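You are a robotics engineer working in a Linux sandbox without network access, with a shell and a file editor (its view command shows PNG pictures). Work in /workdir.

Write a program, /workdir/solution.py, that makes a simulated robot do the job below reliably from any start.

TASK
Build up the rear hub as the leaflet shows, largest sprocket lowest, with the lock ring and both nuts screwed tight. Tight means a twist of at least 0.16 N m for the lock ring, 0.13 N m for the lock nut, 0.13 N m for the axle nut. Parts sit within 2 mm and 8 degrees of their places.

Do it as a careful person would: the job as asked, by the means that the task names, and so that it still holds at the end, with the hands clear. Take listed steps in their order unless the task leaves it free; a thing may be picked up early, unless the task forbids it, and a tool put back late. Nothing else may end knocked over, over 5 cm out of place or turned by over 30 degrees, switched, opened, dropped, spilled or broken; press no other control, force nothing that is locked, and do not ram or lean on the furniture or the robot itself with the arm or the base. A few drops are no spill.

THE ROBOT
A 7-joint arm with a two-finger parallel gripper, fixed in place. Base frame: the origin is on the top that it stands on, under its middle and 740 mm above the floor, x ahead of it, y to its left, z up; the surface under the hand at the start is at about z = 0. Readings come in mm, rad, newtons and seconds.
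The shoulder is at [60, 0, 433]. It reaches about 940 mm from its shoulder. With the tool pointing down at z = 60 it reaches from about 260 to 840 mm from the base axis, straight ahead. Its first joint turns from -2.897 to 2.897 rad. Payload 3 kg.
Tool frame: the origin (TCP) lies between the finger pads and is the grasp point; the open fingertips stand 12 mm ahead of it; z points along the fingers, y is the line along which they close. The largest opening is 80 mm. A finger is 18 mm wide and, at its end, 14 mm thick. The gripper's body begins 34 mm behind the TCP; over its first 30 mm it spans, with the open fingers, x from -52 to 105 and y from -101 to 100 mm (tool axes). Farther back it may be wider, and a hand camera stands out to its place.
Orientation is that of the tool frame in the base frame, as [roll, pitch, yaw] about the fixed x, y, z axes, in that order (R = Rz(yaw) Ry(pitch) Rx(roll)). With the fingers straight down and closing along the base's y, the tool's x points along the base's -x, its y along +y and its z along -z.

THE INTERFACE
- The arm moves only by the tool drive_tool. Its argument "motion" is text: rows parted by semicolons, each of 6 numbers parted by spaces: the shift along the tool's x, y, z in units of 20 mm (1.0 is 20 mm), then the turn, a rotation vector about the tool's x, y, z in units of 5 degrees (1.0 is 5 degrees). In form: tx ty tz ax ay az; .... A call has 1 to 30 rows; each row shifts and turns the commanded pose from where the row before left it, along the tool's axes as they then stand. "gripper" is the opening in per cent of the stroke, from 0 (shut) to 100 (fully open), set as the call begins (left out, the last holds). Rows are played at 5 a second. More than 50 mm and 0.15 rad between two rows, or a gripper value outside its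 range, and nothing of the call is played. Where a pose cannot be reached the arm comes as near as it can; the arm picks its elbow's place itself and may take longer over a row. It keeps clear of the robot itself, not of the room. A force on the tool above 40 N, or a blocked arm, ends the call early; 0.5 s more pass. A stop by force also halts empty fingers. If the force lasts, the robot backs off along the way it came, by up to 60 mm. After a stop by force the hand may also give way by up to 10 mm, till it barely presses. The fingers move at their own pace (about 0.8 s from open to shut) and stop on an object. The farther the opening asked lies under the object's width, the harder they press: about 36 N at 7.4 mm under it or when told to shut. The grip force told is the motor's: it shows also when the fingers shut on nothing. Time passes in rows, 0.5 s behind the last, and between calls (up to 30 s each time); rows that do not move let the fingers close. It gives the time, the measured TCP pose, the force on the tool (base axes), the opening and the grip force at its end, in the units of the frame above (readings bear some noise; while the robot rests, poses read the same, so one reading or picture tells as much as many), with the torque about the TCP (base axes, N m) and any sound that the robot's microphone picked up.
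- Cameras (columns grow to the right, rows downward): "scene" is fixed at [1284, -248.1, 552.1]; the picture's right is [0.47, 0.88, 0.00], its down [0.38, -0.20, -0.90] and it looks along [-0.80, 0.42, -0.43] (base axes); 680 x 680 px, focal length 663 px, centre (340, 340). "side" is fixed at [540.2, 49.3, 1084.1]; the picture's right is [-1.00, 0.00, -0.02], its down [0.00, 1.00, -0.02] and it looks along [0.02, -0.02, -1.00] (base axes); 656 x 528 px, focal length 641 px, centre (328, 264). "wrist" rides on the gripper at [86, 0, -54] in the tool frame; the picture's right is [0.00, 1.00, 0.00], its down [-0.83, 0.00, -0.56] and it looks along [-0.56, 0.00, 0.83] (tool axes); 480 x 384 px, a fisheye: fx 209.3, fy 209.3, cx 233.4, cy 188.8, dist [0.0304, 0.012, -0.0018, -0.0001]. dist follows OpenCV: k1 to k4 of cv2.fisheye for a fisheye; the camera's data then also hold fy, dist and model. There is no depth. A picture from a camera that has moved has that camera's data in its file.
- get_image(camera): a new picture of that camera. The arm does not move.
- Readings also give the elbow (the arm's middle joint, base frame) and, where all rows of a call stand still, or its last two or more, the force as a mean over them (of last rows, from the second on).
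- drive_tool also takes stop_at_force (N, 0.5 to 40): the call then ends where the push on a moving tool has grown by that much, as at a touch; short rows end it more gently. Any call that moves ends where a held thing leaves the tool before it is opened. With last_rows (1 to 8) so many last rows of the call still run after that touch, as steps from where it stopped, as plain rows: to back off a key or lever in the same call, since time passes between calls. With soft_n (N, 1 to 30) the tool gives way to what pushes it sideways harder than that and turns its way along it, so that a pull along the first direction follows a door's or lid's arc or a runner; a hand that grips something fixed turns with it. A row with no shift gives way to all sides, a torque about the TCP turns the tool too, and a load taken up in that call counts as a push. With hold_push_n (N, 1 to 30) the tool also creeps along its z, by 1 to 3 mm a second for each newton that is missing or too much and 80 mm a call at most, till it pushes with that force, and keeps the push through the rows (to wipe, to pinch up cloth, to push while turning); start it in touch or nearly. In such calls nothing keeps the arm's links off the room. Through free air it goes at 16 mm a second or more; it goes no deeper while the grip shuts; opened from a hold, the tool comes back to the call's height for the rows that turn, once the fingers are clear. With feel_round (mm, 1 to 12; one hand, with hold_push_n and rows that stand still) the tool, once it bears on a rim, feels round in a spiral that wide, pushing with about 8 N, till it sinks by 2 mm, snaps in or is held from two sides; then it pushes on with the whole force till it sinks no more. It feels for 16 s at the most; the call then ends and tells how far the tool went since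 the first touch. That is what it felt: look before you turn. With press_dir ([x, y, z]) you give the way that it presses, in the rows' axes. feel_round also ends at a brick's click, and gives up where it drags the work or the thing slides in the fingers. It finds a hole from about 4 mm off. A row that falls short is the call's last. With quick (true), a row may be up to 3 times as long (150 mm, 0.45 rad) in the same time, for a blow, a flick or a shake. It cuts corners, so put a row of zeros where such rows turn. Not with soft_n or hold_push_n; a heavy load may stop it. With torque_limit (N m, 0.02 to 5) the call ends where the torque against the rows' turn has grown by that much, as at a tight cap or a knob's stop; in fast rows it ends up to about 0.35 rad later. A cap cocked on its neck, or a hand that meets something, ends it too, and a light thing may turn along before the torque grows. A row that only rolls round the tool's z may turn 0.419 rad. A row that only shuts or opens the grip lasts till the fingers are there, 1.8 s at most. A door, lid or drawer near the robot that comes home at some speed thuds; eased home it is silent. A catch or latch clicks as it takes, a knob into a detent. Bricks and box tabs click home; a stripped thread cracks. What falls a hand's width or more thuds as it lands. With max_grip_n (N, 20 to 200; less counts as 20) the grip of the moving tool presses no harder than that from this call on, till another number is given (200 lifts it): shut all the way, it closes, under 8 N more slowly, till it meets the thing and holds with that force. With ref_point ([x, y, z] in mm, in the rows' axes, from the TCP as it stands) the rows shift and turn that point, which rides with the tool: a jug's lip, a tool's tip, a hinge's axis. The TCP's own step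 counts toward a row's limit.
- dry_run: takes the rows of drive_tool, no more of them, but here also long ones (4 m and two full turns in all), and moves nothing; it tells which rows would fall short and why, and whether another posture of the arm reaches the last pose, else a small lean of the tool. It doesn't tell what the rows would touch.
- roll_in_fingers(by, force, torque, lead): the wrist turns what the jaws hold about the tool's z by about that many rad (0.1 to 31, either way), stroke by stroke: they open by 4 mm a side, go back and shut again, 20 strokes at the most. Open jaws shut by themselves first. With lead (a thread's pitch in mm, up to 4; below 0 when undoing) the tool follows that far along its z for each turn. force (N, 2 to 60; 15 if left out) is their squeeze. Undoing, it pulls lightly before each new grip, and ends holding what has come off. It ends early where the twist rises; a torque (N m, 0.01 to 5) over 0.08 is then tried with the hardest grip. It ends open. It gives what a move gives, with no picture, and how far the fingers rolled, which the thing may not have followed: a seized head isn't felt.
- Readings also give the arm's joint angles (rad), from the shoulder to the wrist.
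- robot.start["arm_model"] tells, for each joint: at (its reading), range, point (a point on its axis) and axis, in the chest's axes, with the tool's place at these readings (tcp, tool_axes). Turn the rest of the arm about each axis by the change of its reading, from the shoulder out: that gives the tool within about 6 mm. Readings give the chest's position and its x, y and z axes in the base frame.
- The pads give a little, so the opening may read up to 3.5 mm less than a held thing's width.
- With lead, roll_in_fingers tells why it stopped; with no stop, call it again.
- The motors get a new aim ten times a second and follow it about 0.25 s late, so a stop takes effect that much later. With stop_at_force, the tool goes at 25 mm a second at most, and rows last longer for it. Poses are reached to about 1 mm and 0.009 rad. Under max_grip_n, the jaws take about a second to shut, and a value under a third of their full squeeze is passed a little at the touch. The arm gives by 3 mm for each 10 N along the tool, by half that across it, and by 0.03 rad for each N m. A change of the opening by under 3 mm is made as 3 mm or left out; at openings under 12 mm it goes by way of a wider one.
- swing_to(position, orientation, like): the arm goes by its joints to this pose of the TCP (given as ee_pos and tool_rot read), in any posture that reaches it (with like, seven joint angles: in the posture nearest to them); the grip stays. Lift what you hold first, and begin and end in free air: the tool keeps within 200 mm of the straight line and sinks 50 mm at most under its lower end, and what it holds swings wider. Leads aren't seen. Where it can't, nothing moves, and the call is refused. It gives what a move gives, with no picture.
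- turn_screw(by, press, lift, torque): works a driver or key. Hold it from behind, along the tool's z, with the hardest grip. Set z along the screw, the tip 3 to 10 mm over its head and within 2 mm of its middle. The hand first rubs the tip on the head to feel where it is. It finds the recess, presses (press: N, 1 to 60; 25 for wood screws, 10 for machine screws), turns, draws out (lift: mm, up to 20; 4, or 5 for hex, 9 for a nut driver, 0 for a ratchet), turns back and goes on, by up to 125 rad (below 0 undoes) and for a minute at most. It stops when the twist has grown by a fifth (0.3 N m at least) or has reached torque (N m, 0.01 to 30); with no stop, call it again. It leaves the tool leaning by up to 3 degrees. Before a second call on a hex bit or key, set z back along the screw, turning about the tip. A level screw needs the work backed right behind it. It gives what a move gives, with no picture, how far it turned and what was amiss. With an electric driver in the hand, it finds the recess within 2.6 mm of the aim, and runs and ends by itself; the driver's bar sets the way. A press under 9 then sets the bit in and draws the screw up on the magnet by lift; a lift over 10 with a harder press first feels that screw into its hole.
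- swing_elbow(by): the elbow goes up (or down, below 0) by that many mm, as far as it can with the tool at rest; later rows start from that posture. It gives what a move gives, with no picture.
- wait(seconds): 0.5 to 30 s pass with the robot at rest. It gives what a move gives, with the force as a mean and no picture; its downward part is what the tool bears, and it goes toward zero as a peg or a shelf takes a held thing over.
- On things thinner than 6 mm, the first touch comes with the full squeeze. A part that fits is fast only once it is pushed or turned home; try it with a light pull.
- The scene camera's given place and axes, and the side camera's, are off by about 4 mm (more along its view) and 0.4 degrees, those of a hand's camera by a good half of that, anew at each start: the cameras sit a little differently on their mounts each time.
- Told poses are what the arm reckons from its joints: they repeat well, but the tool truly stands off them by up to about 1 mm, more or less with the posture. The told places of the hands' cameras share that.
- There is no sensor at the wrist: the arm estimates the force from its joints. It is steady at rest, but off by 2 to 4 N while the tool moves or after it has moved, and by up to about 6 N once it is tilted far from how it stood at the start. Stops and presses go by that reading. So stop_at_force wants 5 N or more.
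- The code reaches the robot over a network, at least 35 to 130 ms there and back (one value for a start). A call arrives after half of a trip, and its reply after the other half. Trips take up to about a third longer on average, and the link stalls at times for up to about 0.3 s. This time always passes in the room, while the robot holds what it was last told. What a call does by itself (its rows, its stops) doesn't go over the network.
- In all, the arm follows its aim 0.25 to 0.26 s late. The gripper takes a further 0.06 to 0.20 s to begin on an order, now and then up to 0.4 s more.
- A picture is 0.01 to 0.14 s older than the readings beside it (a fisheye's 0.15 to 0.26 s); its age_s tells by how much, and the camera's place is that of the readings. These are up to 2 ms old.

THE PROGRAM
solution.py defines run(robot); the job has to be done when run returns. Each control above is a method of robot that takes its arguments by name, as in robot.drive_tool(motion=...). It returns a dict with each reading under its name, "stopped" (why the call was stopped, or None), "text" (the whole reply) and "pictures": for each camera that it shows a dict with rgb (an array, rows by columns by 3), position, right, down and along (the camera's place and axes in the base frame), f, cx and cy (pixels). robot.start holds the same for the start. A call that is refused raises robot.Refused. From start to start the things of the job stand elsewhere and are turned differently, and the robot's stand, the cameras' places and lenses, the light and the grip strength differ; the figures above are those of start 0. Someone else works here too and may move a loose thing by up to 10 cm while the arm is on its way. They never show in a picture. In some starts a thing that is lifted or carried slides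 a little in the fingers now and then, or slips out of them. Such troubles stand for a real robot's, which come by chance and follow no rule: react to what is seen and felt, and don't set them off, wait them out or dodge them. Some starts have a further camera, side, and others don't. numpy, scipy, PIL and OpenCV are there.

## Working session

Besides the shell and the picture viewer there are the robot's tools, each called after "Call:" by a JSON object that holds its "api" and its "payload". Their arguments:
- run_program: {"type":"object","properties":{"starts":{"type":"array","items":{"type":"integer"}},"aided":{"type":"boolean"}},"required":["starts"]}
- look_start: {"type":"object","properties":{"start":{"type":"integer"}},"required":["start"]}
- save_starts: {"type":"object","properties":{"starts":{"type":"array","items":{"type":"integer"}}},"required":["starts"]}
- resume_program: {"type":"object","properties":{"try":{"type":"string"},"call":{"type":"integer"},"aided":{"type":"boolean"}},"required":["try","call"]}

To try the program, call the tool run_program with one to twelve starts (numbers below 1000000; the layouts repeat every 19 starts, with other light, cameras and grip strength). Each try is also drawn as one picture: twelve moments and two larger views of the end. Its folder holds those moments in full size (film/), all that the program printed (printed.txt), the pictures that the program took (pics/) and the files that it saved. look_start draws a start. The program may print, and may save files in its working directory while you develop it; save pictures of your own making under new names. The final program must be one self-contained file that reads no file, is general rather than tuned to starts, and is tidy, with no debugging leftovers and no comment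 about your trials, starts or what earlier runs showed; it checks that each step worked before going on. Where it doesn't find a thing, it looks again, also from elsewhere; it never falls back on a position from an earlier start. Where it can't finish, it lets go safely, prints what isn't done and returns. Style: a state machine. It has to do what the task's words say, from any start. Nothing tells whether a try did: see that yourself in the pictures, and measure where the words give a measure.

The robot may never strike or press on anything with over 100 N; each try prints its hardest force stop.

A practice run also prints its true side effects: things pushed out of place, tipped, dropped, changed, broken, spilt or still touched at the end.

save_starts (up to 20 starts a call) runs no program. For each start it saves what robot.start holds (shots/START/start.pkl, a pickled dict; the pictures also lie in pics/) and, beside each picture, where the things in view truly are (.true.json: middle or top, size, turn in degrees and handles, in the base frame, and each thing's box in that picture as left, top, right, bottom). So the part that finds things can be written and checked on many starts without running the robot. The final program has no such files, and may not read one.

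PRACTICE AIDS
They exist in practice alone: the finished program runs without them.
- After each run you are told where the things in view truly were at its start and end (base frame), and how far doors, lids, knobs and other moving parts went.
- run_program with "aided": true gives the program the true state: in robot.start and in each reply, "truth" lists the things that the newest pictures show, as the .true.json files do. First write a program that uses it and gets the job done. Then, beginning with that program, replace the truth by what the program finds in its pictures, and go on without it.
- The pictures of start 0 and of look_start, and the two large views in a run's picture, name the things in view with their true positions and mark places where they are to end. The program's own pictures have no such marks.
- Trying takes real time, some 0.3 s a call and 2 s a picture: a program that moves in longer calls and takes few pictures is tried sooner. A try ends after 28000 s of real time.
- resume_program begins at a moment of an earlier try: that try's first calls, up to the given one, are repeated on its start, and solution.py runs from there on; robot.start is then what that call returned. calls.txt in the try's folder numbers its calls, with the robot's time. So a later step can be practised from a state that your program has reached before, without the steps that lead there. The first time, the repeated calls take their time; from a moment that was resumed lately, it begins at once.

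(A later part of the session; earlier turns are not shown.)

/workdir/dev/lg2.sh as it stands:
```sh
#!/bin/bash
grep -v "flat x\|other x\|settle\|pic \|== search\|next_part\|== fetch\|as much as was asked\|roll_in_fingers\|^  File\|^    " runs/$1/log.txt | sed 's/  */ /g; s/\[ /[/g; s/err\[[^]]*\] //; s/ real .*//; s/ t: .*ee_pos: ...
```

Call:
{"api": "run_program", "payload": {"starts": [37,24,20], "aided": true}}

```text
start 37: the program ran to its end; ended at 343 s after 136 calls; force stops 0; side effects: hub seal is still touched; picture: runs/017_start37/film.png
truly, at the start (base frame, mm): spoke guard middle [345.0, 170.0, 71.0], turned 0.0 degrees; twenty-eight tooth sprocket middle [315.0, 120.0, 67.0], turned 0.0 degrees; sprocket spacer middle [630.0, 153.0, 27.0], turned 0.0 degrees; twenty-four tooth sprocket middle [380.0, 73.0, 59.0], turned 0.0 degrees; sprocket spacer middle [705.0, 153.0, 27.0], turned 0.0 degrees; twenty-one tooth sprocket middle [295.0, 33.0, 53.0], turned 0.0 degrees; sprocket spacer middle [780.0, 153.0, 27.0], turned 0.0 degrees; eighteen tooth sprocket middle [390.0, -3.0, 47.0], turned 0.0 degrees; sprocket spacer middle [630.0, 78.0, 27.0], turned 0.0 degrees; sixteen tooth sprocket middle [295.0, -35.0, 43.0], turned 0.0 degrees; sprocket spacer middle [705.0, 78.0, 27.0], turned 0.0 degrees; fourteen tooth sprocket middle [390.0, -70.0, 39.0], turned 0.0 degrees; sprocket spacer middle [780.0, 78.0, 27.0], turned 0.0 degrees; twelve tooth sprocket middle [305.0, -85.0, 35.0], turned 0.0 degrees; dust seal middle [524.0, -91.0, 13.0], turned -106.0 degrees; axle sleeve middle [809.0, 114.0, 15.0], turned -22.0 degrees
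truly, at the end (base frame, mm): spoke guard middle [345.0, 170.0, 71.0], turned 0.0 degrees; twenty-eight tooth sprocket middle [315.0, 120.0, 67.0], turned 0.0 degrees; sprocket spacer middle [630.0, 153.0, 27.0], turned 0.0 degrees; twenty-four tooth sprocket middle [380.0, 73.0, 59.0], turned 0.0 degrees; sprocket spacer middle [705.0, 153.0, 27.0], turned 0.0 degrees; twenty-one tooth sprocket middle [295.0, 33.0, 53.0], turned 0.0 degrees; sprocket spacer middle [780.0, 153.0, 27.0], turned 0.0 degrees; eighteen tooth sprocket middle [390.0, -3.0, 47.0], turned 0.0 degrees; sprocket spacer middle [630.0, 78.0, 27.0], turned 0.0 degrees; sixteen tooth sprocket middle [295.0, -35.0, 43.0], turned 0.0 degrees; sprocket spacer middle [705.0, 78.0, 27.0], turned 0.0 degrees; fourteen tooth sprocket middle [390.0, -70.0, 39.0], turned 0.0 degrees; sprocket spacer middle [780.0, 78.0, 27.0], turned 0.0 degrees; twelve tooth sprocket middle [305.0, -85.0, 35.0], turned 0.0 degrees; dust seal middle [520.0, 74.0, 226.0], turned -19.0 degrees; axle sleeve middle [809.0, 114.0, 15.0], turned -22.0 degrees
<run_path>.Trouble: the dust seal is not in the hand
stack 1 real 447

start 24: the program ran to its end; ended at 344 s after 135 calls; force stops 1, the hardest at 40 N; side effects: none; picture: runs/017_start24/film.png
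truly, at the start (base frame, mm): spoke guard middle [343.0, -654.0, 71.0], turned 135.0 degrees; twenty-eight tooth sprocket middle [400.0, -640.0, 67.0], turned 135.0 degrees; sprocket spacer middle [154.0, -440.0, 27.0], turned 135.0 degrees; twenty-four tooth sprocket middle [387.0, -561.0, 59.0], turned 135.0 degrees; sprocket spacer middle [101.0, -387.0, 27.0], turned 135.0 degrees; twenty-one tooth sprocket middle [475.0, -592.0, 53.0], turned 135.0 degrees; sprocket spacer middle [48.0, -334.0, 27.0], turned 135.0 degrees; eighteen tooth sprocket middle [434.0, -500.0, 47.0], turned 135.0 degrees; sprocket spacer middle [207.0, -387.0, 27.0], turned 135.0 degrees; sixteen tooth sprocket middle [523.0, -544.0, 43.0], turned 135.0 degrees; sprocket spacer middle [154.0, -334.0, 27.0], turned 135.0 degrees; fourteen tooth sprocket middle [481.0, -452.0, 39.0], turned 135.0 degrees; sprocket spacer middle [101.0, -281.0, 27.0], turned 135.0 degrees; twelve tooth sprocket middle [552.0, -502.0, 35.0], turned 135.0 degrees; dust seal middle [209.0, -279.0, 13.0], turned 135.0 degrees; axle sleeve middle [429.0, -336.0, 6.0], turned -129.0 degrees
truly, at the end (base frame, mm): spoke guard middle [343.0, -654.0, 71.0], turned 135.0 degrees; twenty-eight tooth sprocket middle [400.0, -640.0, 67.0], turned 135.0 degrees; sprocket spacer middle [154.0, -440.0, 27.0], turned 135.0 degrees; twenty-four tooth sprocket middle [387.0, -561.0, 59.0], turned 135.0 degrees; sprocket spacer middle [101.0, -387.0, 27.0], turned 135.0 degrees; twenty-one tooth sprocket middle [475.0, -592.0, 53.0], turned 135.0 degrees; sprocket spacer middle [48.0, -334.0, 27.0], turned 135.0 degrees; eighteen tooth sprocket middle [434.0, -500.0, 47.0], turned 135.0 degrees; sprocket spacer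 middle [207.0, -387.0, 27.0], turned 135.0 degrees; sixteen tooth sprocket middle [524.0, -544.0, 43.0], turned 135.0 degrees; sprocket spacer middle [154.0, -334.0, 27.0], turned 135.0 degrees; fourteen tooth sprocket middle [481.0, -452.0, 39.0], turned 135.0 degrees; sprocket spacer middle [101.0, -281.0, 27.0], turned 135.0 degrees; twelve tooth sprocket middle [552.0, -502.0, 35.0], turned 135.0 degrees; dust seal middle [209.0, -279.0, 13.0], turned 135.0 degrees; axle sleeve middle [429.0, -336.0, 6.0], turned -129.0 degrees
<run_path>.Trouble: the arm was stopped: stopped in row 4: the force on the tool passed its limit at 40 N (the readings are from after the stop); the commanded pose is now the measured one
stack 1 real 451

start 20: the program ran to its end; ended at 741 s after 254 calls; force stops 0; side effects: hub washer is still touched; picture: runs/017_start20/film.png
truly, at the start (base frame, mm): spoke guard middle [345.0, 170.0, 71.0], turned 0.0 degrees; twenty-eight tooth sprocket middle [315.0, 120.0, 67.0], turned 0.0 degrees; sprocket spacer middle [630.0, 153.0, 27.0], turned 0.0 degrees; twenty-four tooth sprocket middle [380.0, 73.0, 59.0], turned 0.0 degrees; sprocket spacer middle [705.0, 153.0, 27.0], turned 0.0 degrees; twenty-one tooth sprocket middle [295.0, 33.0, 53.0], turned 0.0 degrees; sprocket spacer middle [780.0, 153.0, 27.0], turned 0.0 degrees; eighteen tooth sprocket middle [390.0, -3.0, 47.0], turned 0.0 degrees; sprocket spacer middle [630.0, 78.0, 27.0], turned 0.0 degrees; sixteen tooth sprocket middle [295.0, -35.0, 43.0], turned 0.0 degrees; sprocket spacer middle [705.0, 78.0, 27.0], turned 0.0 degrees; fourteen tooth sprocket middle [390.0, -70.0, 39.0], turned 0.0 degrees; sprocket spacer middle [780.0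, 78.0, 27.0], turned 0.0 degrees; twelve tooth sprocket middle [305.0, -85.0, 35.0], turned 0.0 degrees; dust seal middle [688.0, 15.0, 13.0], turned -174.0 degrees; axle sleeve middle [775.0, 0.0, 15.0], turned 0.0 degrees
truly, at the end (base frame, mm): spoke guard middle [345.0, 170.0, 71.0], turned 0.0 degrees; twenty-eight tooth sprocket middle [315.0, 120.0, 67.0], turned 0.0 degrees; sprocket spacer middle [630.0, 153.0, 27.0], turned 0.0 degrees; twenty-four tooth sprocket middle [380.0, 73.0, 59.0], turned 0.0 degrees; sprocket spacer middle [705.0, 153.0, 27.0], turned 0.0 degrees; twenty-one tooth sprocket middle [295.0, 33.0, 53.0], turned 0.0 degrees; sprocket spacer middle [780.0, 153.0, 27.0], turned 0.0 degrees; eighteen tooth sprocket middle [390.0, -3.0, 47.0], turned 0.0 degrees; sprocket spacer middle [630.0, 78.0, 27.0], turned 0.0 degrees; sixteen tooth sprocket middle [295.0, -35.0, 43.0], turned 0.0 degrees; sprocket spacer middle [705.0, 78.0, 27.0], turned 0.0 degrees; fourteen tooth sprocket middle [390.0, -70.0, 39.0], turned 0.0 degrees; sprocket spacer middle [780.0, 78.0, 27.0], turned 0.0 degrees; twelve tooth sprocket middle [305.0, -85.0, 35.0], turned 0.0 degrees; dust seal middle [520.0, 75.0, 173.0], turned -81.0 degrees; axle sleeve middle [520.0, 75.0, 182.0], turned -91.0 degrees
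<run_path>.Trouble: the washer is not in the hand
stack 4 real 1067
```

```bash
cd /workdir; for i in 20 37 24; do grep "ROLL\|FEEL\|hubyaw\|hub lost\|before\|held x\|pushed\|gripped\|== try\|heard\| hub x" runs/017_start$i/log.txt | grep -v "roll_in_f" | sed 's/  */ /g; s/\[ /[/g; s/err\[[^]]*\] //; s/ real .*//; s/ee_pos: \[[^,]*,[^,]*,/z/; s/the twist at the wrist rose to the torque asked for/TORQUE/; s/wrist_torque: \[[^,]*,[^,]*,/tz/; s/^ *[0-9.]* //; s/ sup [0-9]*//' | cut -c1-230 | head -$([ $i = 20 ] && echo 100 || echo 24) | tail -n +4; echo; done
```

```text
c75 == try_axle lock ring
c77 pushed True [-1.36 -0.11 168.19] entry 168.90 seat 164.20 [-2.5, 0.1, 1.7] 39.20 
c79 ROLL z 176.0] | tz -0.14] | opening: 60.5 | fingers rolled: 18.5 | strokes: 7 
c80 ROLL z 175.9] | tz 0.01] | opening: 60.5 | fingers rolled: 0.192 | strokes: 2 | stopped: TORQUE 
c82 ROLL 0.30 z 175.9] | tz 0.01] | opening: 60.5 | fingers rolled: 0.017 | strokes: 2 | stopped: TORQUE 
c83 hub x[-0.17 -0.01 0.37 -0.37] score 0.57 #46
c83 hubyaw -0.12 
c84 ROLL 0.45 z 175.9] | tz -0.1] | opening: 60.5 | fingers rolled: 0.593 | strokes: 1 
c85 hub x[-0. 0.15 0.34 -0.07] score 0.60 #47
c85 hubyaw -0.20 
c100 gripped 23.40 19.40 [-0.11 0.3 11.46] 
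c107 hub x[0.43 -0.23 1.08 0.04] score 0.65 #49
c107 held x[-0.32 1.69 -0.42 0.4 -1.09 0. -0.02] score 0.34 [-0.43 1.99 11.04] #50
c107 == try_axle dust seal
c108 before (2, 0) [2.08 -0.03 214.78] 
c109 FEEL [-1.81 -3.55 168.18] entry 212.60 z 180.3] | tz 0.02] | opening: 27.2 | the tool went since the first touch: [-3.6, -3.4, -42.7] | stopped in row 2: it sank and bears again, or is held from two sides; the commanded pose 
c111 hub x[-0.47 -0.16 0.13 0.17] score 0.65 #51
c111 held x[-0.27 -0.3 -0.72 0.05 -1.72 0. 0.01] score 0.42 [-0.7 1.69 10.32] #52
c115 before (0, -1.5) [-0.34 -1.5 214.65] 
c116 FEEL [-0.74 -2.4 169.45] entry 212.60 z 179.9] | tz -0.09] | opening: 27.2 | the tool went since the first touch: [-0.4, -0.7, -41.6] | stopped in row 2: it sank and bears again, or is held from two sides; the commanded pose 
c118 hub x[0.12 0.17 0.05 0. ] score 0.66 #53
c118 held x[-0.24 0.01 -0.6 -0.32 -1.33 -0. 0.01] score 0.39 [-0.94 1.7 9.73] #54
c120 before (-2.2, 1.5) [-2.1 1.52 214.13] 
c121 FEEL [-1.21 -2.73 169.93] entry 212.60 z 179.7] | tz 0.08] | opening: 27.4 | the tool went since the first touch: [0.8, -4.2, -41.9] | stopped in row 2: it sank and bears again, or is held from two sides; the commanded pose i
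c123 hub x[-0.23 0.02 0.19 0.01] score 0.65 #55
c123 held x[-0.4 0.05 -1.06 -0.67 1.59 0. 0.01] score 0.37 [-1.33 1.74 8.66] #56
c128 pushed True [0.77 0.16 211.03] entry 212.60 seat 170.90 [-0.7, 0.5, 2.7] 27.40 
c129 FEEL [-1.55 -2.79 171.05] entry 212.60 z 179.9] | tz -0.21] | opening: 27.4 | the tool went since the first touch: [-2.1, -2.8, -40.2] | stopped in row 2: it sank and bears again, or is held from two sides; the commanded pose
c143 gripped 16.00 26.00 [0.19 -0.05 8.9 ] 
c149 hub x[0.05 0.23 0.93 -0.09] score 0.61 #58
c149 held x[0.05 1.68 0.14 0.17 -0.62 0. -0. ] score 0.47 [0.24 1.63 9.04] #59
c149 == try_axle axle sleeve
c151 before (2, 0) [2.14 0.15 218.04] 
c152 FEEL [1.46 -0.82 180.15] entry 215.70 z 190.1] | tz -0.07] | opening: 16.0 | the tool went since the first touch: [-0.8, -0.9, -0.1] | stopped in row 2: it sank and bears again, or is held from two sides; the commanded pose i
c154 hub x[0.61 0.12 0.48 0.09] score 0.69 #60
c154 held x[-0.05 0.06 -0.12 0.15 -0.29 0. 0. ] score 0.49 [0.19 1.69 8.92] #61
c158 before (0, -1.5) [-0.54 -1.75 217.8 ] 
c159 FEEL [0.62 -0.6 180.29] entry 215.70 z 189.7] | tz -0.01] | opening: 16.0 | the tool went since the first touch: [1.0, 1.2, -34.0] | stopped in row 2: it sank and bears again, or is held from two sides; the commanded pose is 
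c161 hub x[0.07 -0.38 0.01 0.02] score 0.69 #62
c161 held x[-0.04 0.04 -0.1 0.04 -0.17 0. 0. ] score 0.50 [0.15 1.73 8.82] #63
c165 before (-2.2, 1.5) [-2.05 0.86 217.47] 
c166 FEEL [1.17 0.46 180.77] entry 215.70 z 189.6] | tz 0.04] | opening: 16.0 | the tool went since the first touch: [2.8, -0.6, -34.2] | stopped in row 2: it sank and bears again, or is held from two sides; the commanded pose is 
c168 hub x[-0.01 0.15 0.24 -0.03] score 0.70 #64
c168 held x[-0.04 0.15 -0.13 0.28 -0.6 0. 0. ] score 0.51 [0.11 1.88 8.69] #65
c170 pushed True [0.78 -0.06 180.57] entry 215.70 seat 182.00 [0.5, 0.1, 4.4] 16.00 
c185 gripped 16.40 25.80 [-0.16 -0.12 9.88] 
c192 hub x[-1.16 0.14 -0.49 0.18] score 0.67 #67
c192 held x[0.33 1.59 0.65 -0.04 0.12 0.92 0. ] score 0.44 [0.17 1.47 10.53] #68
c192 == try_axle lock nut
c196 before (2, 0) [1.96 0.5 216.45] 
c197 FEEL [-0.12 -2.71 197.56] entry 214.20 z 207.6] | tz -0.06] | opening: 16.2 | the tool went since the first touch: [-2.4, -3.1, -16.9] | stopped in row 2: it sank and bears again, or is held from two sides; the commanded pose
c199 hub x[0.4 0.16 0.08 -0.14] score 0.70 #69
c199 held x[0.29 0.17 0.58 0. 0.18 0.41 0. ] score 0.47 [0.46 1.64 11.11] #70
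c203 before (0, -1.5) [0.03 -1.8 216.42] 
c204 FEEL [-0.55 -2.99 196.92] entry 214.20 z 208.1] | tz 0.25] | opening: 16.2 | the tool went since the first touch: [-0.6, -0.8, -15.9] | stopped in row 2: it sank and bears again, or is held from two sides; the commanded pose 
c206 hub x[-0.17 -0.04 0.09 -0.09] score 0.68 #71
c206 held x[0.46 0.02 1. 0.15 0.33 -1.03 -0. ] score 0.45 [0.92 1.66 12.11] #72
c210 before (-2.2, 1.5) [-1.45 1.37 216.4 ] 
c211 FEEL [-0.11 -2.84 197.1 ] entry 214.20 z 209.3] | tz 0.03] | opening: 16.2 | the tool went since the first touch: [0.8, -4.5, -16.8] | stopped in row 2: it sank and bears again, or is held from two sides; the commanded pose i
c213 hub x[0.39 -0.11 0.21 0.09] score 0.69 #73
c213 held x[0.22 0.1 0.54 0.08 0.24 0.56 -0.01] score 0.45 [1.14 1.76 12.65] #74
c218 pushed True [-0.24 0.21 213.83] entry 214.20 seat 191.40 [0.0, 0.0, 1.4] 16.20 
c219 FEEL [-0.52 -2.82 196.84] entry 214.20 z 209.7] | tz -0.01] | opening: 16.2 | the tool went since the first touch: [-0.8, -3.1, -16.9] | stopped in row 2: it sank and bears again, or is held from two sides; the commanded pose
c221 ROLL z 205.6] | tz -0.06] | opening: 26.5 | fingers rolled: 20.595 | strokes: 7 
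c222 ROLL z 205.5] | tz -0.01] | opening: 26.3 | fingers rolled: 16.232 | strokes: 6 
c223 ROLL z 205.5] | tz -0.21] | opening: 26.3 | fingers rolled: 4.276 | strokes: 5 | stopped: TORQUE 
c225 ROLL 0.30 z 205.4] | tz 0.13] | opening: 26.5 | fingers rolled: 0.035 | strokes: 2 | stopped: TORQUE 
c226 hub x[-0.1 -0.42 0.48 -0.14] score 0.67 #75
c226 hubyaw -0.08 
c227 ROLL 0.45 z 205.4] | tz -0.21] | opening: 26.3 | fingers rolled: 0.593 | strokes: 1 
c228 hub x[0.02 0.01 0.41 0. ] score 0.72 #76
c228 hubyaw -0.08 
c241 gripped 21.60 25.70 [-0.06 0.07 9.32] 
c248 hub x[0.13 0.16 -0.28 0.09] score 0.63 #78
c248 held x[-0.15 1.68 -0.47 0.76 -0.85 0. 0.01] score 0.69 [-0.22 1.75 8.85] #79
c248 == try_axle washer
c249 before (2, 0) [1.93 0.08 213.22] 
c250 FEEL [-1.32 -0. 207.73] entry 211.20 z 216.3] | tz -0.15] | opening: 21.6 | the tool went since the first touch: [-3.6, -0.1, -5.4] | stopped in row 2: it sank and bears again, or is held from two sides; the commanded pose is
c252 hub x[-0.25 0.17 0.11 -0.19] score 0.70 #80
c252 held x[0.06 -0.36 0.4 0.06 1.97 -0. -0.02] score 0.19 [-0.15 1.39 9.25] #81

c85 == try_axle lock ring
c90 pushed True [0.11 0.06 166.5 ] entry 168.90 seat 164.20 [0.6, -0.7, 1.2] 39.50 
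c92 ROLL z 177.9] | tz -0.01] | opening: 60.5 | fingers rolled: 17.802 | strokes: 7 
c93 ROLL z 178.3] | tz 0.04] | opening: 59.8 | fingers rolled: 0.733 | strokes: 2 | stopped: TORQUE 
c95 ROLL 0.30 z 178.0] | tz -0.12] | opening: 60.5 | fingers rolled: 0.262 | strokes: 2 | stopped: TORQUE 
c96 hub x[-0.28 -0.08 0.21 -0.3 ] score 0.56 #46
c96 hubyaw -0.02 
c97 ROLL 0.45 z 177.9] | tz -0.01] | opening: 59.8 | fingers rolled: 0.593 | strokes: 1 
c98 hub x[-0.18 -0.28 0.35 -0.17] score 0.64 #47
c98 hubyaw -0.19 
c116 gripped 26.90 2.00 [0.47 -0.62 11.38] 
c123 hub x[-0.18 0.18 0.01 -0. ] score 0.71 #49
c123 held x[0.07 1.09 0.04 -0.81 -0.27 -0. 0.01] score 0.51 [0.53 0.47 11.42] #50
c123 == try_axle dust seal
c127 before (2, 0) [1.84 0.72 214.27] 
c128 FEEL [2.36 -0.58 204.67] entry 212.60 z 216.1] | tz 0.04] | opening: 27.3 | the tool went since the first touch: [-0.1, -0.9, -5.5] | stopped in row 2: it sank and bears again, or is held from two sides; the commanded pose is
c130 hub x[0.35 -0.08 0.15 -0.06] score 0.72 #51
c130 held x[-0.22 0.01 0.28 -0.06 0.17 0. -0.06] score 0.26 [0.32 0.48 11.7 ] #52
c131 before (0, -1.5) [-0.11 -1.68 214.95] 
c132 FEEL [0.74 -0.81 169.05] entry 212.60 z 180.9] | tz 0.0] | opening: 27.3 | the tool went since the first touch: [0.8, 0.7, -40.8] | stopped in row 2: it sank and bears again, or is held from two sides; the commanded pose is n
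c134 hub x[-0.5 -0.16 0.04 0. ] score 0.70 #53

c104 held x[0.11 -1.03 0.17 0.34 0.32 -0. 0.01] score 0.63 [-0.01 -1.25 11. ] #48
c104 == try_axle lock ring
c109 pushed True [0.85 0.5 167.86] entry 168.90 seat 164.20 [-4.8, -2.0, 3.3] 39.80 
c111 ROLL z 177.7] | tz -0.13] | opening: 60.5 | fingers rolled: 17.628 | strokes: 7 
c112 ROLL z 177.7] | tz -0.14] | opening: 60.5 | fingers rolled: 0.733 | strokes: 2 | stopped: TORQUE 
c114 ROLL 0.30 z 177.5] | tz -0.16] | opening: 60.5 | fingers rolled: 0.017 | strokes: 2 | stopped: TORQUE 
c115 hub x[-0.45 -0.26 0.06 0.26] score 0.48 #49
c115 hubyaw 134.68 
c116 ROLL 0.45 z 177.6] | tz -0.03] | opening: 60.5 | fingers rolled: 0.593 | strokes: 1 
c117 hub x[0.06 0.08 0.23 0.11] score 0.52 #50
c117 hubyaw 134.79 
```

```bash
cd /workdir; ls; wc -l src/*.py dev/log.py dev/x*.py; cat dev/build.sh; cat src/10_math.py src/20_camera.py
```

```text
dev
pics
runs
shots
solution.py
src
start0
v
   91 src/10_math.py
   88 src/20_camera.py
  217 src/22_fit.py
  111 src/25_parts.py
   99 src/27_find.py
  237 src/30_arm.py
  167 src/40_motion.py
   76 src/50_grips.py
  611 src/60_job.py
   88 dev/log.py
   22 dev/x.py
   23 dev/x1.py
   17 dev/x2.py
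    5 dev/x3.py
   47 dev/x4.py
 1899 total
#!/bin/bash
cd /workdir
python - "$@" <<'P'
import glob,re,sys
s=''.join(open(f).read() for f in sorted(glob.glob('src/*.py')))
states=sorted(set(re.findall(r'(?:return|:|else|state =) self\.(\w+)(?=[,}\s]|$)',s[s.index('class Job'):]))&set(re.findall(r'def (\w+)\(self\):',s[s.index('class Job'):])))
s+='\nSTATES_TO_LOG=%r\n'%states+open('dev/log.py').read()+''.join(open(f).read() for f in sys.argv[1:])
open('solution.py','w').write(s); print(states)
P
import functools
import itertools

import cv2
import numpy as np
from scipy import ndimage, optimize
from scipy.spatial.transform import Rotation

EX, EY, EZ = np.eye(3)
RNG = np.random.default_rng(1)


class Trouble(Exception):
    """A step did not work; the state machine decides what follows."""


# ---------------------------------------------------------------- geometry

def unit(v):
    v = np.asarray(v, float)
    return v / np.maximum(np.linalg.norm(v, axis=-1, keepdims=True), 1e-12)


def turn(axis, degrees):
    return Rotation.from_rotvec(unit(axis) * np.radians(degrees)).as_matrix()


def rotvec(R):
    return Rotation.from_matrix(R).as_rotvec()


def rotmat(v):
    return Rotation.from_rotvec(v).as_matrix()


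DOWN = np.diag([-1.0, 1.0, -1.0])


def heading(degrees):
    a = np.radians(degrees)
    return np.stack([np.cos(a), np.sin(a), 0 * a], -1)


def angle_between(a, b):
    return float(np.degrees(np.arccos(np.clip(unit(a) @ unit(b), -1, 1))))


def axes(z, x=None):
    """A rotation with the given z axis and its x axis as near to x as can be."""
    z = unit(z)
    if x is None:
        x = EX if abs(z[0]) < 0.9 else EY
    x = unit(x - z * (z @ x))
    return np.column_stack([x, np.cross(z, x), z])


def pose(p=(0, 0, 0), R=None):
    T = np.eye(4)
    T[:3, 3] = p
    if R is not None:
        T[:3, :3] = R
    return T


def inverse(T):
    return pose(-T[:3, :3].T @ T[:3, 3], T[:3, :3].T)


def apply(T, points):
    return np.asarray(points, float) @ T[:3, :3].T + T[:3, 3]


def shifted(T, by):
    return pose(T[:3, 3] + by, T[:3, :3])


def between(A, B, share):
    """The pose that lies this share of the way from A to B."""
    spin = rotvec(A[:3, :3].T @ B[:3, :3])
    return pose(A[:3, 3] + share * (B[:3, 3] - A[:3, 3]), A[:3, :3] @ rotmat(spin * share))


def gap(A, B):
    """Distance (mm) and angle (rad) between two poses."""
    return (float(np.linalg.norm(A[:3, 3] - B[:3, 3])),
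            float(np.linalg.norm(rotvec(A[:3, :3].T @ B[:3, :3]))))


def circle(radius, z=0.0, count=36):
    return heading(np.arange(count) * 360.0 / count) * radius + EZ * z



# ---------------------------------------------------------------- pictures

OPPONENTS = np.array([[0.33, 0.5, -0.25], [0.33, 0, 0.5], [0.33, -0.5, -0.25]], np.float32)


def camera_pose(data):
    u, _, vt = np.linalg.svd(np.column_stack([data['right'], data['down'], data['along']]))
    return pose(data['position'], u @ vt)


class Picture:
    """A camera picture with its lens and its pose in the base frame."""

    def __init__(self, data, T=None):
        self.rgb = np.asarray(data['rgb'], np.uint8)
        self.T = camera_pose(data) if T is None else T
        self.f = np.array([data['f'], data.get('fy') or data['f']], float)
        self.centre = np.array([data['cx'], data['cy']], float)
        self.dist = list(data['dist']) if data.get('model') == 'fisheye' else None
        self.tool = None

    @property
    def eye(self):
        return self.T[:3, 3]

    def _bend(self, angle):
        return angle * np.polyval(self.dist[::-1] + [1], angle ** 2)

    def project(self, points):
        X = (np.asarray(points, float) - self.eye) @ self.T[:3, :3]
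        if self.dist is None:
            return X[..., :2] / np.maximum(X[..., 2:], 1e-3) * self.f + self.centre
        r = np.linalg.norm(X[..., :2], axis=-1, keepdims=True) + 1e-9
        return X[..., :2] / r * self._bend(np.minimum(np.arctan2(r, X[..., 2:]), 1.6)) * self.f + self.centre

    def rays(self, pixels):
        xy = (np.asarray(pixels, float) - self.centre) / self.f
        r = np.linalg.norm(xy, axis=-1, keepdims=True) + 1e-9
        if self.dist is None:
            angle = np.arctan(r)
        else:
            table = np.linspace(0, 1.6, 400)
            angle = np.interp(r, self._bend(table), table)
        return np.concatenate([xy / r * np.sin(angle), np.cos(angle)], -1) @ self.T[:3, :3].T

    def at_height(self, pixels, z):
        rays = self.rays(pixels)
        return self.eye + rays * (z - self.eye[2]) / np.minimum(rays[..., 2:], -1e-3)

    def holds(self, pixels, border=4):
        """Whether the pixels lie within the picture and, for a fisheye, within its circle."""
        inside = ((pixels > border) & (pixels < np.array(self.rgb.shape[1::-1]) - border)).all(-1)
        if self.dist is None:
            return inside
        return inside & (np.linalg.norm((pixels - self.centre) / self.f, axis=-1) < 1.12)

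    def sample(self, image, pixels):
        maps = np.asarray(pixels, np.float32)
        return cv2.remap(image, maps[..., 0], maps[..., 1], cv2.INTER_CUBIC, borderMode=cv2.BORDER_REPLICATE)

    def gradients(self):
        """Colour gradients along the columns and rows, in units of the picture's grain."""
        image = cv2.GaussianBlur(self.rgb.astype(np.float32), (0, 0), 0.7) @ OPPONENTS
        both = [cv2.Scharr(image, -1, 1, 0), cv2.Scharr(image, -1, 0, 1)]
        lit = self.rgb.max(2) > 12
        grain = np.percentile(np.hypot(*both)[lit], 35, axis=0) if lit.any() else np.ones(3)
        return [g / np.maximum(grain, 0.35 * grain[0] + 1e-3).astype(np.float32) for g in both]

    def edges_across(self, pixels, normals, reach):
        """Offsets and strengths (0 to 1) of the clearest edges along each normal."""
        keep = 3 + reach // 3
        if not len(pixels):
            return np.zeros((0, keep)), np.zeros((0, keep))
        steps = np.arange(-reach - 0.5, reach + 0.6, 0.5)
        line = pixels[:, None] + normals[:, None] * steps[:, None]
        gx, gy = (self.sample(g, line) for g in self.gradients)
        nx, ny = normals[:, 0, None, None], normals[:, 1, None, None]
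        across, along = ((gx * nx + gy * ny) ** 2).sum(2), ((gy * nx - gx * ny) ** 2).sum(2)
        size = np.sqrt(across)
        before, middle, after = size[:, :-2], size[:, 1:-1], size[:, 2:]
        peak = (middle > before) & (middle >= after)
        offsets = steps[1:-1] + 0.25 * (before - after) / np.minimum(before - 2 * middle + after, -1e-6) * peak
        strength = (across / (across + 4 * along + 14))[:, 1:-1] * peak
        best = np.argsort(-strength, 1)[:, :keep]
        return np.take_along_axis(offsets, best, 1), np.take_along_axis(strength, best, 1)
```

```bash
cd /workdir; cat src/22_fit.py src/25_parts.py
```

```text
# ---------------------------------------------------------------- shapes and their edges in pictures

class Solid:
    """A box (three half sizes) or a tube (radius, half height and bore)."""

    def __init__(self, T, half, bore=0.0):
        self.T, self.half, self.bore = T, np.array(half, float), bore
        self.back = inverse(T)

    def placed(self, T):
        return Solid(T @ self.T, self.half, self.bore)

    def distance(self, points):
        local = np.abs(points @ self.back[:3, :3].T.astype(points.dtype) + self.back[:3, 3].astype(points.dtype))
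        if len(self.half) == 2:
            local = np.column_stack([np.hypot(local[:, 0], local[:, 1]), local[:, 2]])
        out = local - self.half.astype(points.dtype)
        outside = np.maximum(out, 0)
        return np.sqrt(np.einsum('ij,ij->i', outside, outside)) + np.minimum(out.max(1), 0)

    def hides(self, points, eye, margin=0.0):
        """Whether the solid, grown by the margin, lies between each point and the eye."""
        a = apply(self.back, points)
        d = apply(self.back, eye) - a + 1e-9
        half = self.half + margin
        slabs = slice(2, 3) if len(half) == 2 else slice(0, 3)
        size = half[-1] if len(half) == 2 else half
        t = np.stack([(-size - a[:, slabs]) / d[:, slabs], (size - a[:, slabs]) / d[:, slabs]])
        low, high = np.maximum(t.min(0).max(1), 0), np.minimum(t.max(0).min(1), 1)
        if len(half) == 3:
            return low < high
        a, d = a[:, :2], d[:, :2]
        nearest = np.clip(-(a * d).sum(1) / (d * d).sum(1), low, high)
        radius = [np.linalg.norm(a + d * s[:, None], axis=1) for s in (nearest, low, high)]
        return (low < high) & (radius[0] < half[0]) & (np.maximum(radius[1], radius[2]) > self.bore - margin)


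def tube(radius, low, high, bore=0.0):
    return Solid(pose((0, 0, (low + high) / 2)), (radius, (high - low) / 2), bore)


def box(low, high):
    return Solid(pose(np.add(low, high) / 2), np.subtract(high, low) / 2)


def hidden(points, eye, solids, margin=0.0):
    out = np.zeros(len(points), bool)
    for solid in solids:
        out |= solid.hides(points, eye, margin)
    return out


class Shape:
    """The sharp edges and round walls of a thing, and the solids that fill it."""
    SPACING = 0.7

    def __init__(self, *solids):
        self.solids = list(solids)
        self.sharp = np.zeros((0, 4, 3))
        self.walls = []

    def _add(self, points, along, face, other_face):
        self.sharp = np.concatenate([self.sharp, np.stack(np.broadcast_arrays(points, along, face, other_face), 1)])

    def lathe(self, *profile):
        """A turned surface: (radius, height) points, with the material to the left of the way."""
        profile = np.array(profile, float)
        normals = unit(np.diff(profile, axis=0) @ [[0, -1], [1, 0]])
        for (r, z), before, after in zip(profile[1:], normals, normals[1:]):
            out = circle(1, 0, int(2 * np.pi * r / self.SPACING))
            self._add(out * r + EZ * z, np.cross(EZ, out), out * before[0] + EZ * before[1], out * after[0] + EZ * after[1])
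        self.walls += [(a, b, n) for a, b, n in zip(profile, profile[1:], normals) if n[0] > 0.5]
        return self

    def prism(self, outline, low, high, corners=False):
        """Upright walls on an outline, which runs anticlockwise round the material."""
        start = np.c_[np.asarray(outline, float)[:, :2], np.zeros(len(outline))]
        step = np.roll(start, -1, 0) - start
        length = np.linalg.norm(step, axis=1)
        ends = np.cumsum(length)
        s = np.arange(self.SPACING / 2, ends[-1], self.SPACING)
        i = np.searchsorted(ends, s)
        along = unit(step)
        out = np.cross(along, EZ)
        points = start[i] + along[i] * (s - ends[i] + length[i])[:, None]
        self._add(points + EZ * high, along[i], out[i], EZ)
        self._add(points + EZ * low, along[i], out[i], -EZ)
        if corners:
            heights = np.arange(low + self.SPACING, high, self.SPACING)[:, None] * EZ
            for corner, face, other_face in zip(start, out, np.roll(out, 1, 0)):
                self._add(corner + heights, EZ, face, other_face)
        return self

    def holes(self, count, ring, radius, low, high, first=0.0):
        for centre in circle(ring, 0, count) @ turn(EZ, first).T:
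            self.prism(centre + circle(radius, 0, 24)[::-1], low, high)
        return self

    def edges(self, eye):
        """Points and directions of the edges that face the eye, and which of them are outlines."""
        points, along = self.sharp[:, 0], self.sharp[:, 1]
        facing = (np.einsum('nfk,nk->nf', self.sharp[:, 2:], eye - points) > 0).sum(1)
        parts = [(points[facing > 0], along[facing > 0], facing[facing > 0] == 1)]
        far, bearing = np.hypot(*eye[:2]) + 1e-9, np.degrees(np.arctan2(eye[1], eye[0]))
        for a, b, n in self.walls:
            cosine = (n[0] * a[0] - n[1] * (eye[2] - a[1])) / (n[0] * far)
            share = np.arange(self.SPACING, np.linalg.norm(b - a), self.SPACING)[:, None] / np.linalg.norm(b - a)
            for side in (-1, 1) if abs(cosine) < 1 else ():
                out = heading(bearing + side * np.degrees(np.arccos(cosine)))
                p, q = out * a[0] + EZ * a[1], out * b[0] + EZ * b[1]
                parts.append((p + share * (q - p), np.tile(unit(q - p), (len(share), 1)), np.ones(len(share), bool)))
        points, along, outline = (np.concatenate(column) for column in zip(*parts))
        seen = ~hidden(points, eye, self.solids, -0.4)
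        return points[seen], along[seen], outline[seen]


def hand_solids(opening):
    """What the wrist camera sees of the hand, in the tool frame."""
    solids = [box((-24, -104, -80), (24, 104, -33))]
    for side in (-1, 1):
        for x, y0, y1, z0, z1 in ((9.5, 0, 15, -6, 12.5), (11, 3, 21, -14, -4), (11, 8, 28, -34, -12)):
            y = sorted((side * (opening / 2 + y0), side * (opening / 2 + y1)))
            solids.append(box((-x, y[0], z0), (x, y[1], z1)))
    return solids


class Sight:
    """A shape in a picture; place(x) is its pose for the parameters x."""

    def __init__(self, picture, shape, place, blockers=()):
        self.picture, self.shape, self.place = picture, shape, place
        self.blockers = list(blockers)
        if picture.tool is not None:
            self.blockers += [solid.placed(picture.tool) for solid in hand_solids(picture.opening)]

    def samples(self, x, most):
        """Visible edge points (shape frame), their pixels and the edges' normals there."""
        T, picture = self.place(x), self.picture
        points, along, outline = self.shape.edges(apply(np.linalg.inv(T), picture.eye))
        world = apply(T, points)
        pixels = picture.project(world)
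        along = picture.project(apply(T, points + along * Shape.SPACING)) - pixels
        length = np.linalg.norm(along, axis=1) * picture.holds(pixels)
        pitch = max(1.5, length.sum() / most)
        keep = np.flatnonzero(np.diff(np.cumsum(length) // pitch, prepend=0) > 0)
        keep = keep[~hidden(world[keep], picture.eye, self.blockers, 0.8)]
        return points[keep], pixels[keep], unit(along[keep]) @ [[0, 1], [-1, 0]], outline[keep]

    def measure(self, x, spread, reach, most):
        """How each edge point moves with the parameters, and the edges found across it."""
        points, pixels, normals, outline = self.samples(x, most)
        moves = [self.picture.project(apply(self.place(x + 0.01 * step), points)) - pixels for step in np.diag(spread)]
        slope = np.einsum('pnk,nk->np', moves, normals) / 0.01
        offsets, strength = self.picture.edges_across(pixels, normals, reach)
        return slope, offsets, strength, np.where(outline, 1.0, 0.6)


class Fit:
    """The parameters at which the sights' edges lie best on the pictures' edges.

    x are the parameters, error their uncertainty, score the share of the edges that was found and
    support the number of edge points that was found."""

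    def __init__(self, sights, spread, x=None, search=1500, rounds=3, most=700):
        self.sights, self.spread, self.most = sights, np.array(spread, float), most
        self.prior = np.zeros(len(spread)) if x is None else np.array(x, float)
        self.x = self.prior.copy()
        self.score, self.support, self.error = 0.0, 0.0, self.spread
        if search:
            self._search(search)
        for width in (1.3, 0.9, 0.7, 0.7)[-rounds - 1:]:
            found = self._measure(4)
            if len(found[0]) < 8:
                return
            self.x = self.x + self._climb(found, np.zeros(len(spread)), [width] * 4) * self.spread
        slope, offsets, strength, weight = self._measure(3)
        near = (strength * np.exp(-0.5 * (offsets / 0.7) ** 2)).max(1) * weight
        self.support, self.score = near.sum(), near.sum() / max(weight.sum(), 8)
        self.error = self.spread * np.sqrt(np.diag(np.linalg.inv(self._normal_matrix(slope, near))))

    def _measure(self, reach):
        found = [sight.measure(self.x, self.spread, reach, self.most) for sight in self.sights]
        return [np.concatenate(column) for column in zip(*found)]

    def _normal_matrix(self, slope, weight):
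        return slope.T @ (slope * weight[:, None]) + np.eye(len(self.x))

    def _climb(self, found, step, widths):
        slope, offsets, strength, weight = found
        rows = np.arange(len(slope))
        for width in widths:
            near = strength * np.exp(-0.5 * ((offsets - (slope @ step)[:, None]) / width) ** 2)
            best = near.argmax(1)
            w = near[rows, best] * weight
            pull = slope.T @ (w * offsets[rows, best]) - (self.x - self.prior) / self.spread
            step = np.linalg.solve(self._normal_matrix(slope, w), pull)
        return step

    def _search(self, count):
        slope = self._measure(2)[0]
        if len(slope) < 8:
            return
        swing = np.percentile(np.linalg.norm(slope, axis=1), 80)
        found = self._measure(int(np.clip(2.5 * swing + 2, 4, 24)))
        slope, offsets, strength, weight = (column[::1 + len(slope) // 300] for column in found)

        def merit(steps, width):
            misses = (offsets - (steps @ slope.T)[..., None]).astype(np.float32) / width
            return (strength * np.maximum(1 - misses * misses / 4, 0)).max(2) @ weight / weight.sum() - 0.004 * (steps ** 2).sum(1)

        steps = RNG.normal(0, 1, (count, len(self.x))) * RNG.uniform(0, 1, (count, 1)) ** 0.3
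        width = float(np.clip(swing / 4, 0.9, 1.8))
        steps = steps[np.argsort(-merit(steps, width))[:12]]
        steps = np.array([self._climb(found, step, np.linspace(width, 0.8, 6)) for step in steps])
        self.x = self.x + steps[np.argmax(merit(steps, 0.7))] * self.spread


# ---------------------------------------------------------------- the kit

BOARD_TOP, RIM, COLLAR, TIP = 8.8, 160.4, 168.5, 210.2
SPLINE, TABLE_EDGE = 40.0, -230
STANDING = turn(EX, 90) @ turn(EZ, 5)


def rectangle(x, y):
    return [(-x, -y), (x, -y), (x, y), (-x, y)]


def repeated(count, angles, radii):
    """An outline made of the same few polar points, count times round."""
    around = (np.arange(count)[:, None] * 360.0 / count + angles).ravel()
    return heading(around) * np.tile(radii, count)[:, None]


def ring_shape(bore, *outside):
    """A turned ring: its bore and the (radius, height) points of its outside, from the bottom up."""
    low, high = outside[0][1], outside[-1][1]
    solids = [tube(min(a[0], b[0]), a[1], b[1], bore) for a, b in zip(outside, outside[1:]) if b[1] > a[1]]
    middle = (bore, (low + high) / 2)
    return Shape(*solids).lathe(middle, (bore, low), *outside, (bore, high), middle)


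def nut_shape(height):
    shape = Shape(tube(8.5, -height / 2, height / 2, 5.2))
    return shape.prism(circle(9.85, 0, 6), -height / 2, height / 2, True).prism(circle(5.3)[::-1], -height / 2, height / 2)


def sprocket_shape(teeth):
    pitch = 6.35 / np.sin(np.pi / teeth)
    phase = np.array([-0.4, -0.3, -0.2, -0.12, -0.04, 0.04, 0.12, 0.2, 0.3, 0.4, 0.5])
    rise = np.interp(np.abs(phase), [0.04, 0.12, 0.2, 0.3, 0.4, 0.5], [2.0, 0.9, -0.9, -2.8, -3.7, -3.9])
    shape = Shape().prism(repeated(teeth, phase * 360 / teeth, pitch + rise), -0.9, 0.9)
    shape.prism(repeated(9, [9, 9, 20, 31, 31, 40], [16.4, 17.6, 17.6, 17.6, 16.4, 16.4])[::-1], -0.9, 0.9)
    if teeth > 18:
        shape.holes(9, pitch - 13.9, 4.8, -0.9, 0.9, 20)
    elif teeth == 18:
        shape.holes(9, 25.1, 2.7, -0.9, 0.9, 20)
    return shape, pitch + 1.6


def hub_shape():
    shape = Shape(box((-55, -42, 9), (55, 42, 36)), box((-25.5, -15, 36), (25.5, 15, 52)), tube(13, 52, 120),
                  tube(28.5, 68.5, 71), tube(28.5, 119, 121), tube(22, 121, 126.5), tube(16.2, 126, RIM, 15.1),
                  tube(15.1, 126, 152), tube(8.4, 152, COLLAR), tube(4.7, COLLAR, TIP))
    shape.prism(rectangle(54.6, 41.5), 9.5, 35.7, True).prism(rectangle(25.5, 15), 37, 52, True)
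    shape.lathe((0, 70.4), (28.4, 70.4), (28.4, 70.6), (0, 70.6)).holes(18, 25, 1.1, 70.9, 71)
    shape.lathe((0, 120.3), (28.4, 120.3), (28.4, 120.5), (0, 120.5)).holes(18, 25, 1.1, 120.7, 120.8)
    shape.lathe((16.1, RIM - 1), (16.1, RIM), (15.1, RIM), (15.1, 155)).lathe((17.1, 130), (17.1, 158))
    shape.lathe((8.4, 153), (8.4, COLLAR), (0, COLLAR)).lathe((4.6, COLLAR + 1), (4.6, TIP - 2))
    return shape.lathe((4.0, TIP - 1), (4.0, TIP - 0.3), (0, TIP - 0.3))


class Part:
    """One part of the kit: its seat is the height of its origin on the finished hub."""

    def __init__(self, name, kind, shape, radius, seat, home=None, below=0.9, above=None, **facts):
        self.name, self.kind, self.shape, self.radius, self.seat, self.home = name, kind, shape, radius, seat, home
        self.below, self.above = below, below if above is None else above
        self.solids = shape.solids or [tube(radius, -self.below, self.above, 16.4)]
        self.teeth, self.look, self.twist, self.reach, self.soft = map(facts.get, ('teeth', 'look', 'twist', 'reach', 'soft'))
        self.pose, self.phase, self.skip = None, 0.0, False


def kit():
    """The parts in the leaflet's order; home is the pose of a part's holder on the board."""
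    guard = Shape().prism(circle(62, 0, 120), -1, 1).prism(circle(17.6, 0, 60)[::-1], -1, 1).holes(12, 44, 5.4, -1, 1)
    parts = [Part('spoke guard', 'plate', guard, 62, 128.0, pose((-175, 95, 71), STANDING), 1.0)]
    slots = ((28, -205, 45), (24, -140, -2), (21, -225, -42), (18, -130, -78), (16, -225, -110), (14, -130, -145), (12, -215, -160))
    for i, (teeth, x, y) in enumerate(slots):
        shape, radius = sprocket_shape(teeth)
        parts.append(Part('%d tooth sprocket' % teeth, 'plate' if radius > 39 else 'cog', shape, radius, 129.9 + 4.95 * i,
                          pose((x, y, 9 + radius), STANDING), teeth=teeth))
        if i < 6:
            parts.append(Part('spacer %d' % (i + 1), 'spacer', ring_shape(17.7, (20.4, -1.5), (20.4, 1.5)), 20.5,
                              132.4 + 4.95 * i, pose((110 + 75 * (i % 3), 78 - 75 * (i // 3), 26.5)), 1.5))
    lock_ring = ring_shape(11.6, (14.7, -8.5), (14.7, -3.1), (19.8, -3.1), (19.8, 3.1))
    seal = ring_shape(5.3, (13.9, -2.4), (13.9, 2.4), (9.9, 5.3))
    return parts + [
        Part('lock ring', 'ring', lock_ring, 19.8, 164.2, None, 8.5, 3.1, look='gold', twist=0.16, reach=1.5),
        Part('dust seal', 'ring', seal, 13.9, 170.9, None, 2.4, 5.3, look='black', reach=1.0, soft=True),
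        Part('axle sleeve', 'ring', ring_shape(5.5, (8.35, -5.5), (8.35, 5.5)), 8.35, 182.0, None, 5.5, look='grey', reach=3.0),
        Part('lock nut', 'nut', nut_shape(8), 8.5, 191.4, None, 4.0, look='grey', twist=0.13, reach=2.0),
        Part('washer', 'ring', ring_shape(5.4, (10.9, -1), (10.9, 1)), 10.9, 196.5, pose((185, -140, 19.5)), 1.0, look='grey', reach=3.0),
        Part('axle nut', 'nut', nut_shape(8), 8.5, 201.5, None, 4.0, look='grey', twist=0.13, reach=2.0)]


def ground(points):
    """The height of the board or the table under points of the board's frame."""
    return BOARD_TOP * (np.abs(points[..., :2] - (0, -30)) < (300, 150)).all(-1)


def furniture(parts):
    """The solids that stand fast with the board, in its frame."""
    solids = [box((-300, -180, 0), (300, 120, BOARD_TOP)), box((-2000, 560, -500), (2000, 760, 1500)),
              box((-230, -15, -170), (230, 115, 170)).placed(pose((240, 240, 135), turn(EX, -28)))]
    for part in parts:
        if part.home is not None:
            foot = pose(part.home[:3, 3] * (1, 1, 0))
            if part.kind == 'spacer':
                solids += [box((-8, -19, 0), (8, 19, 25)).placed(foot), tube(17, 20, 27).placed(foot)]
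            elif part.kind == 'ring':
                solids.append(tube(7, 0, 18.5).placed(foot))
            else:
                half = max(25, 0.55 * part.radius)
                solids += [box((-half, y, 0), (half, y + 5.5, 25)).placed(foot) for y in (-7, 1.5)]
    return solids
```

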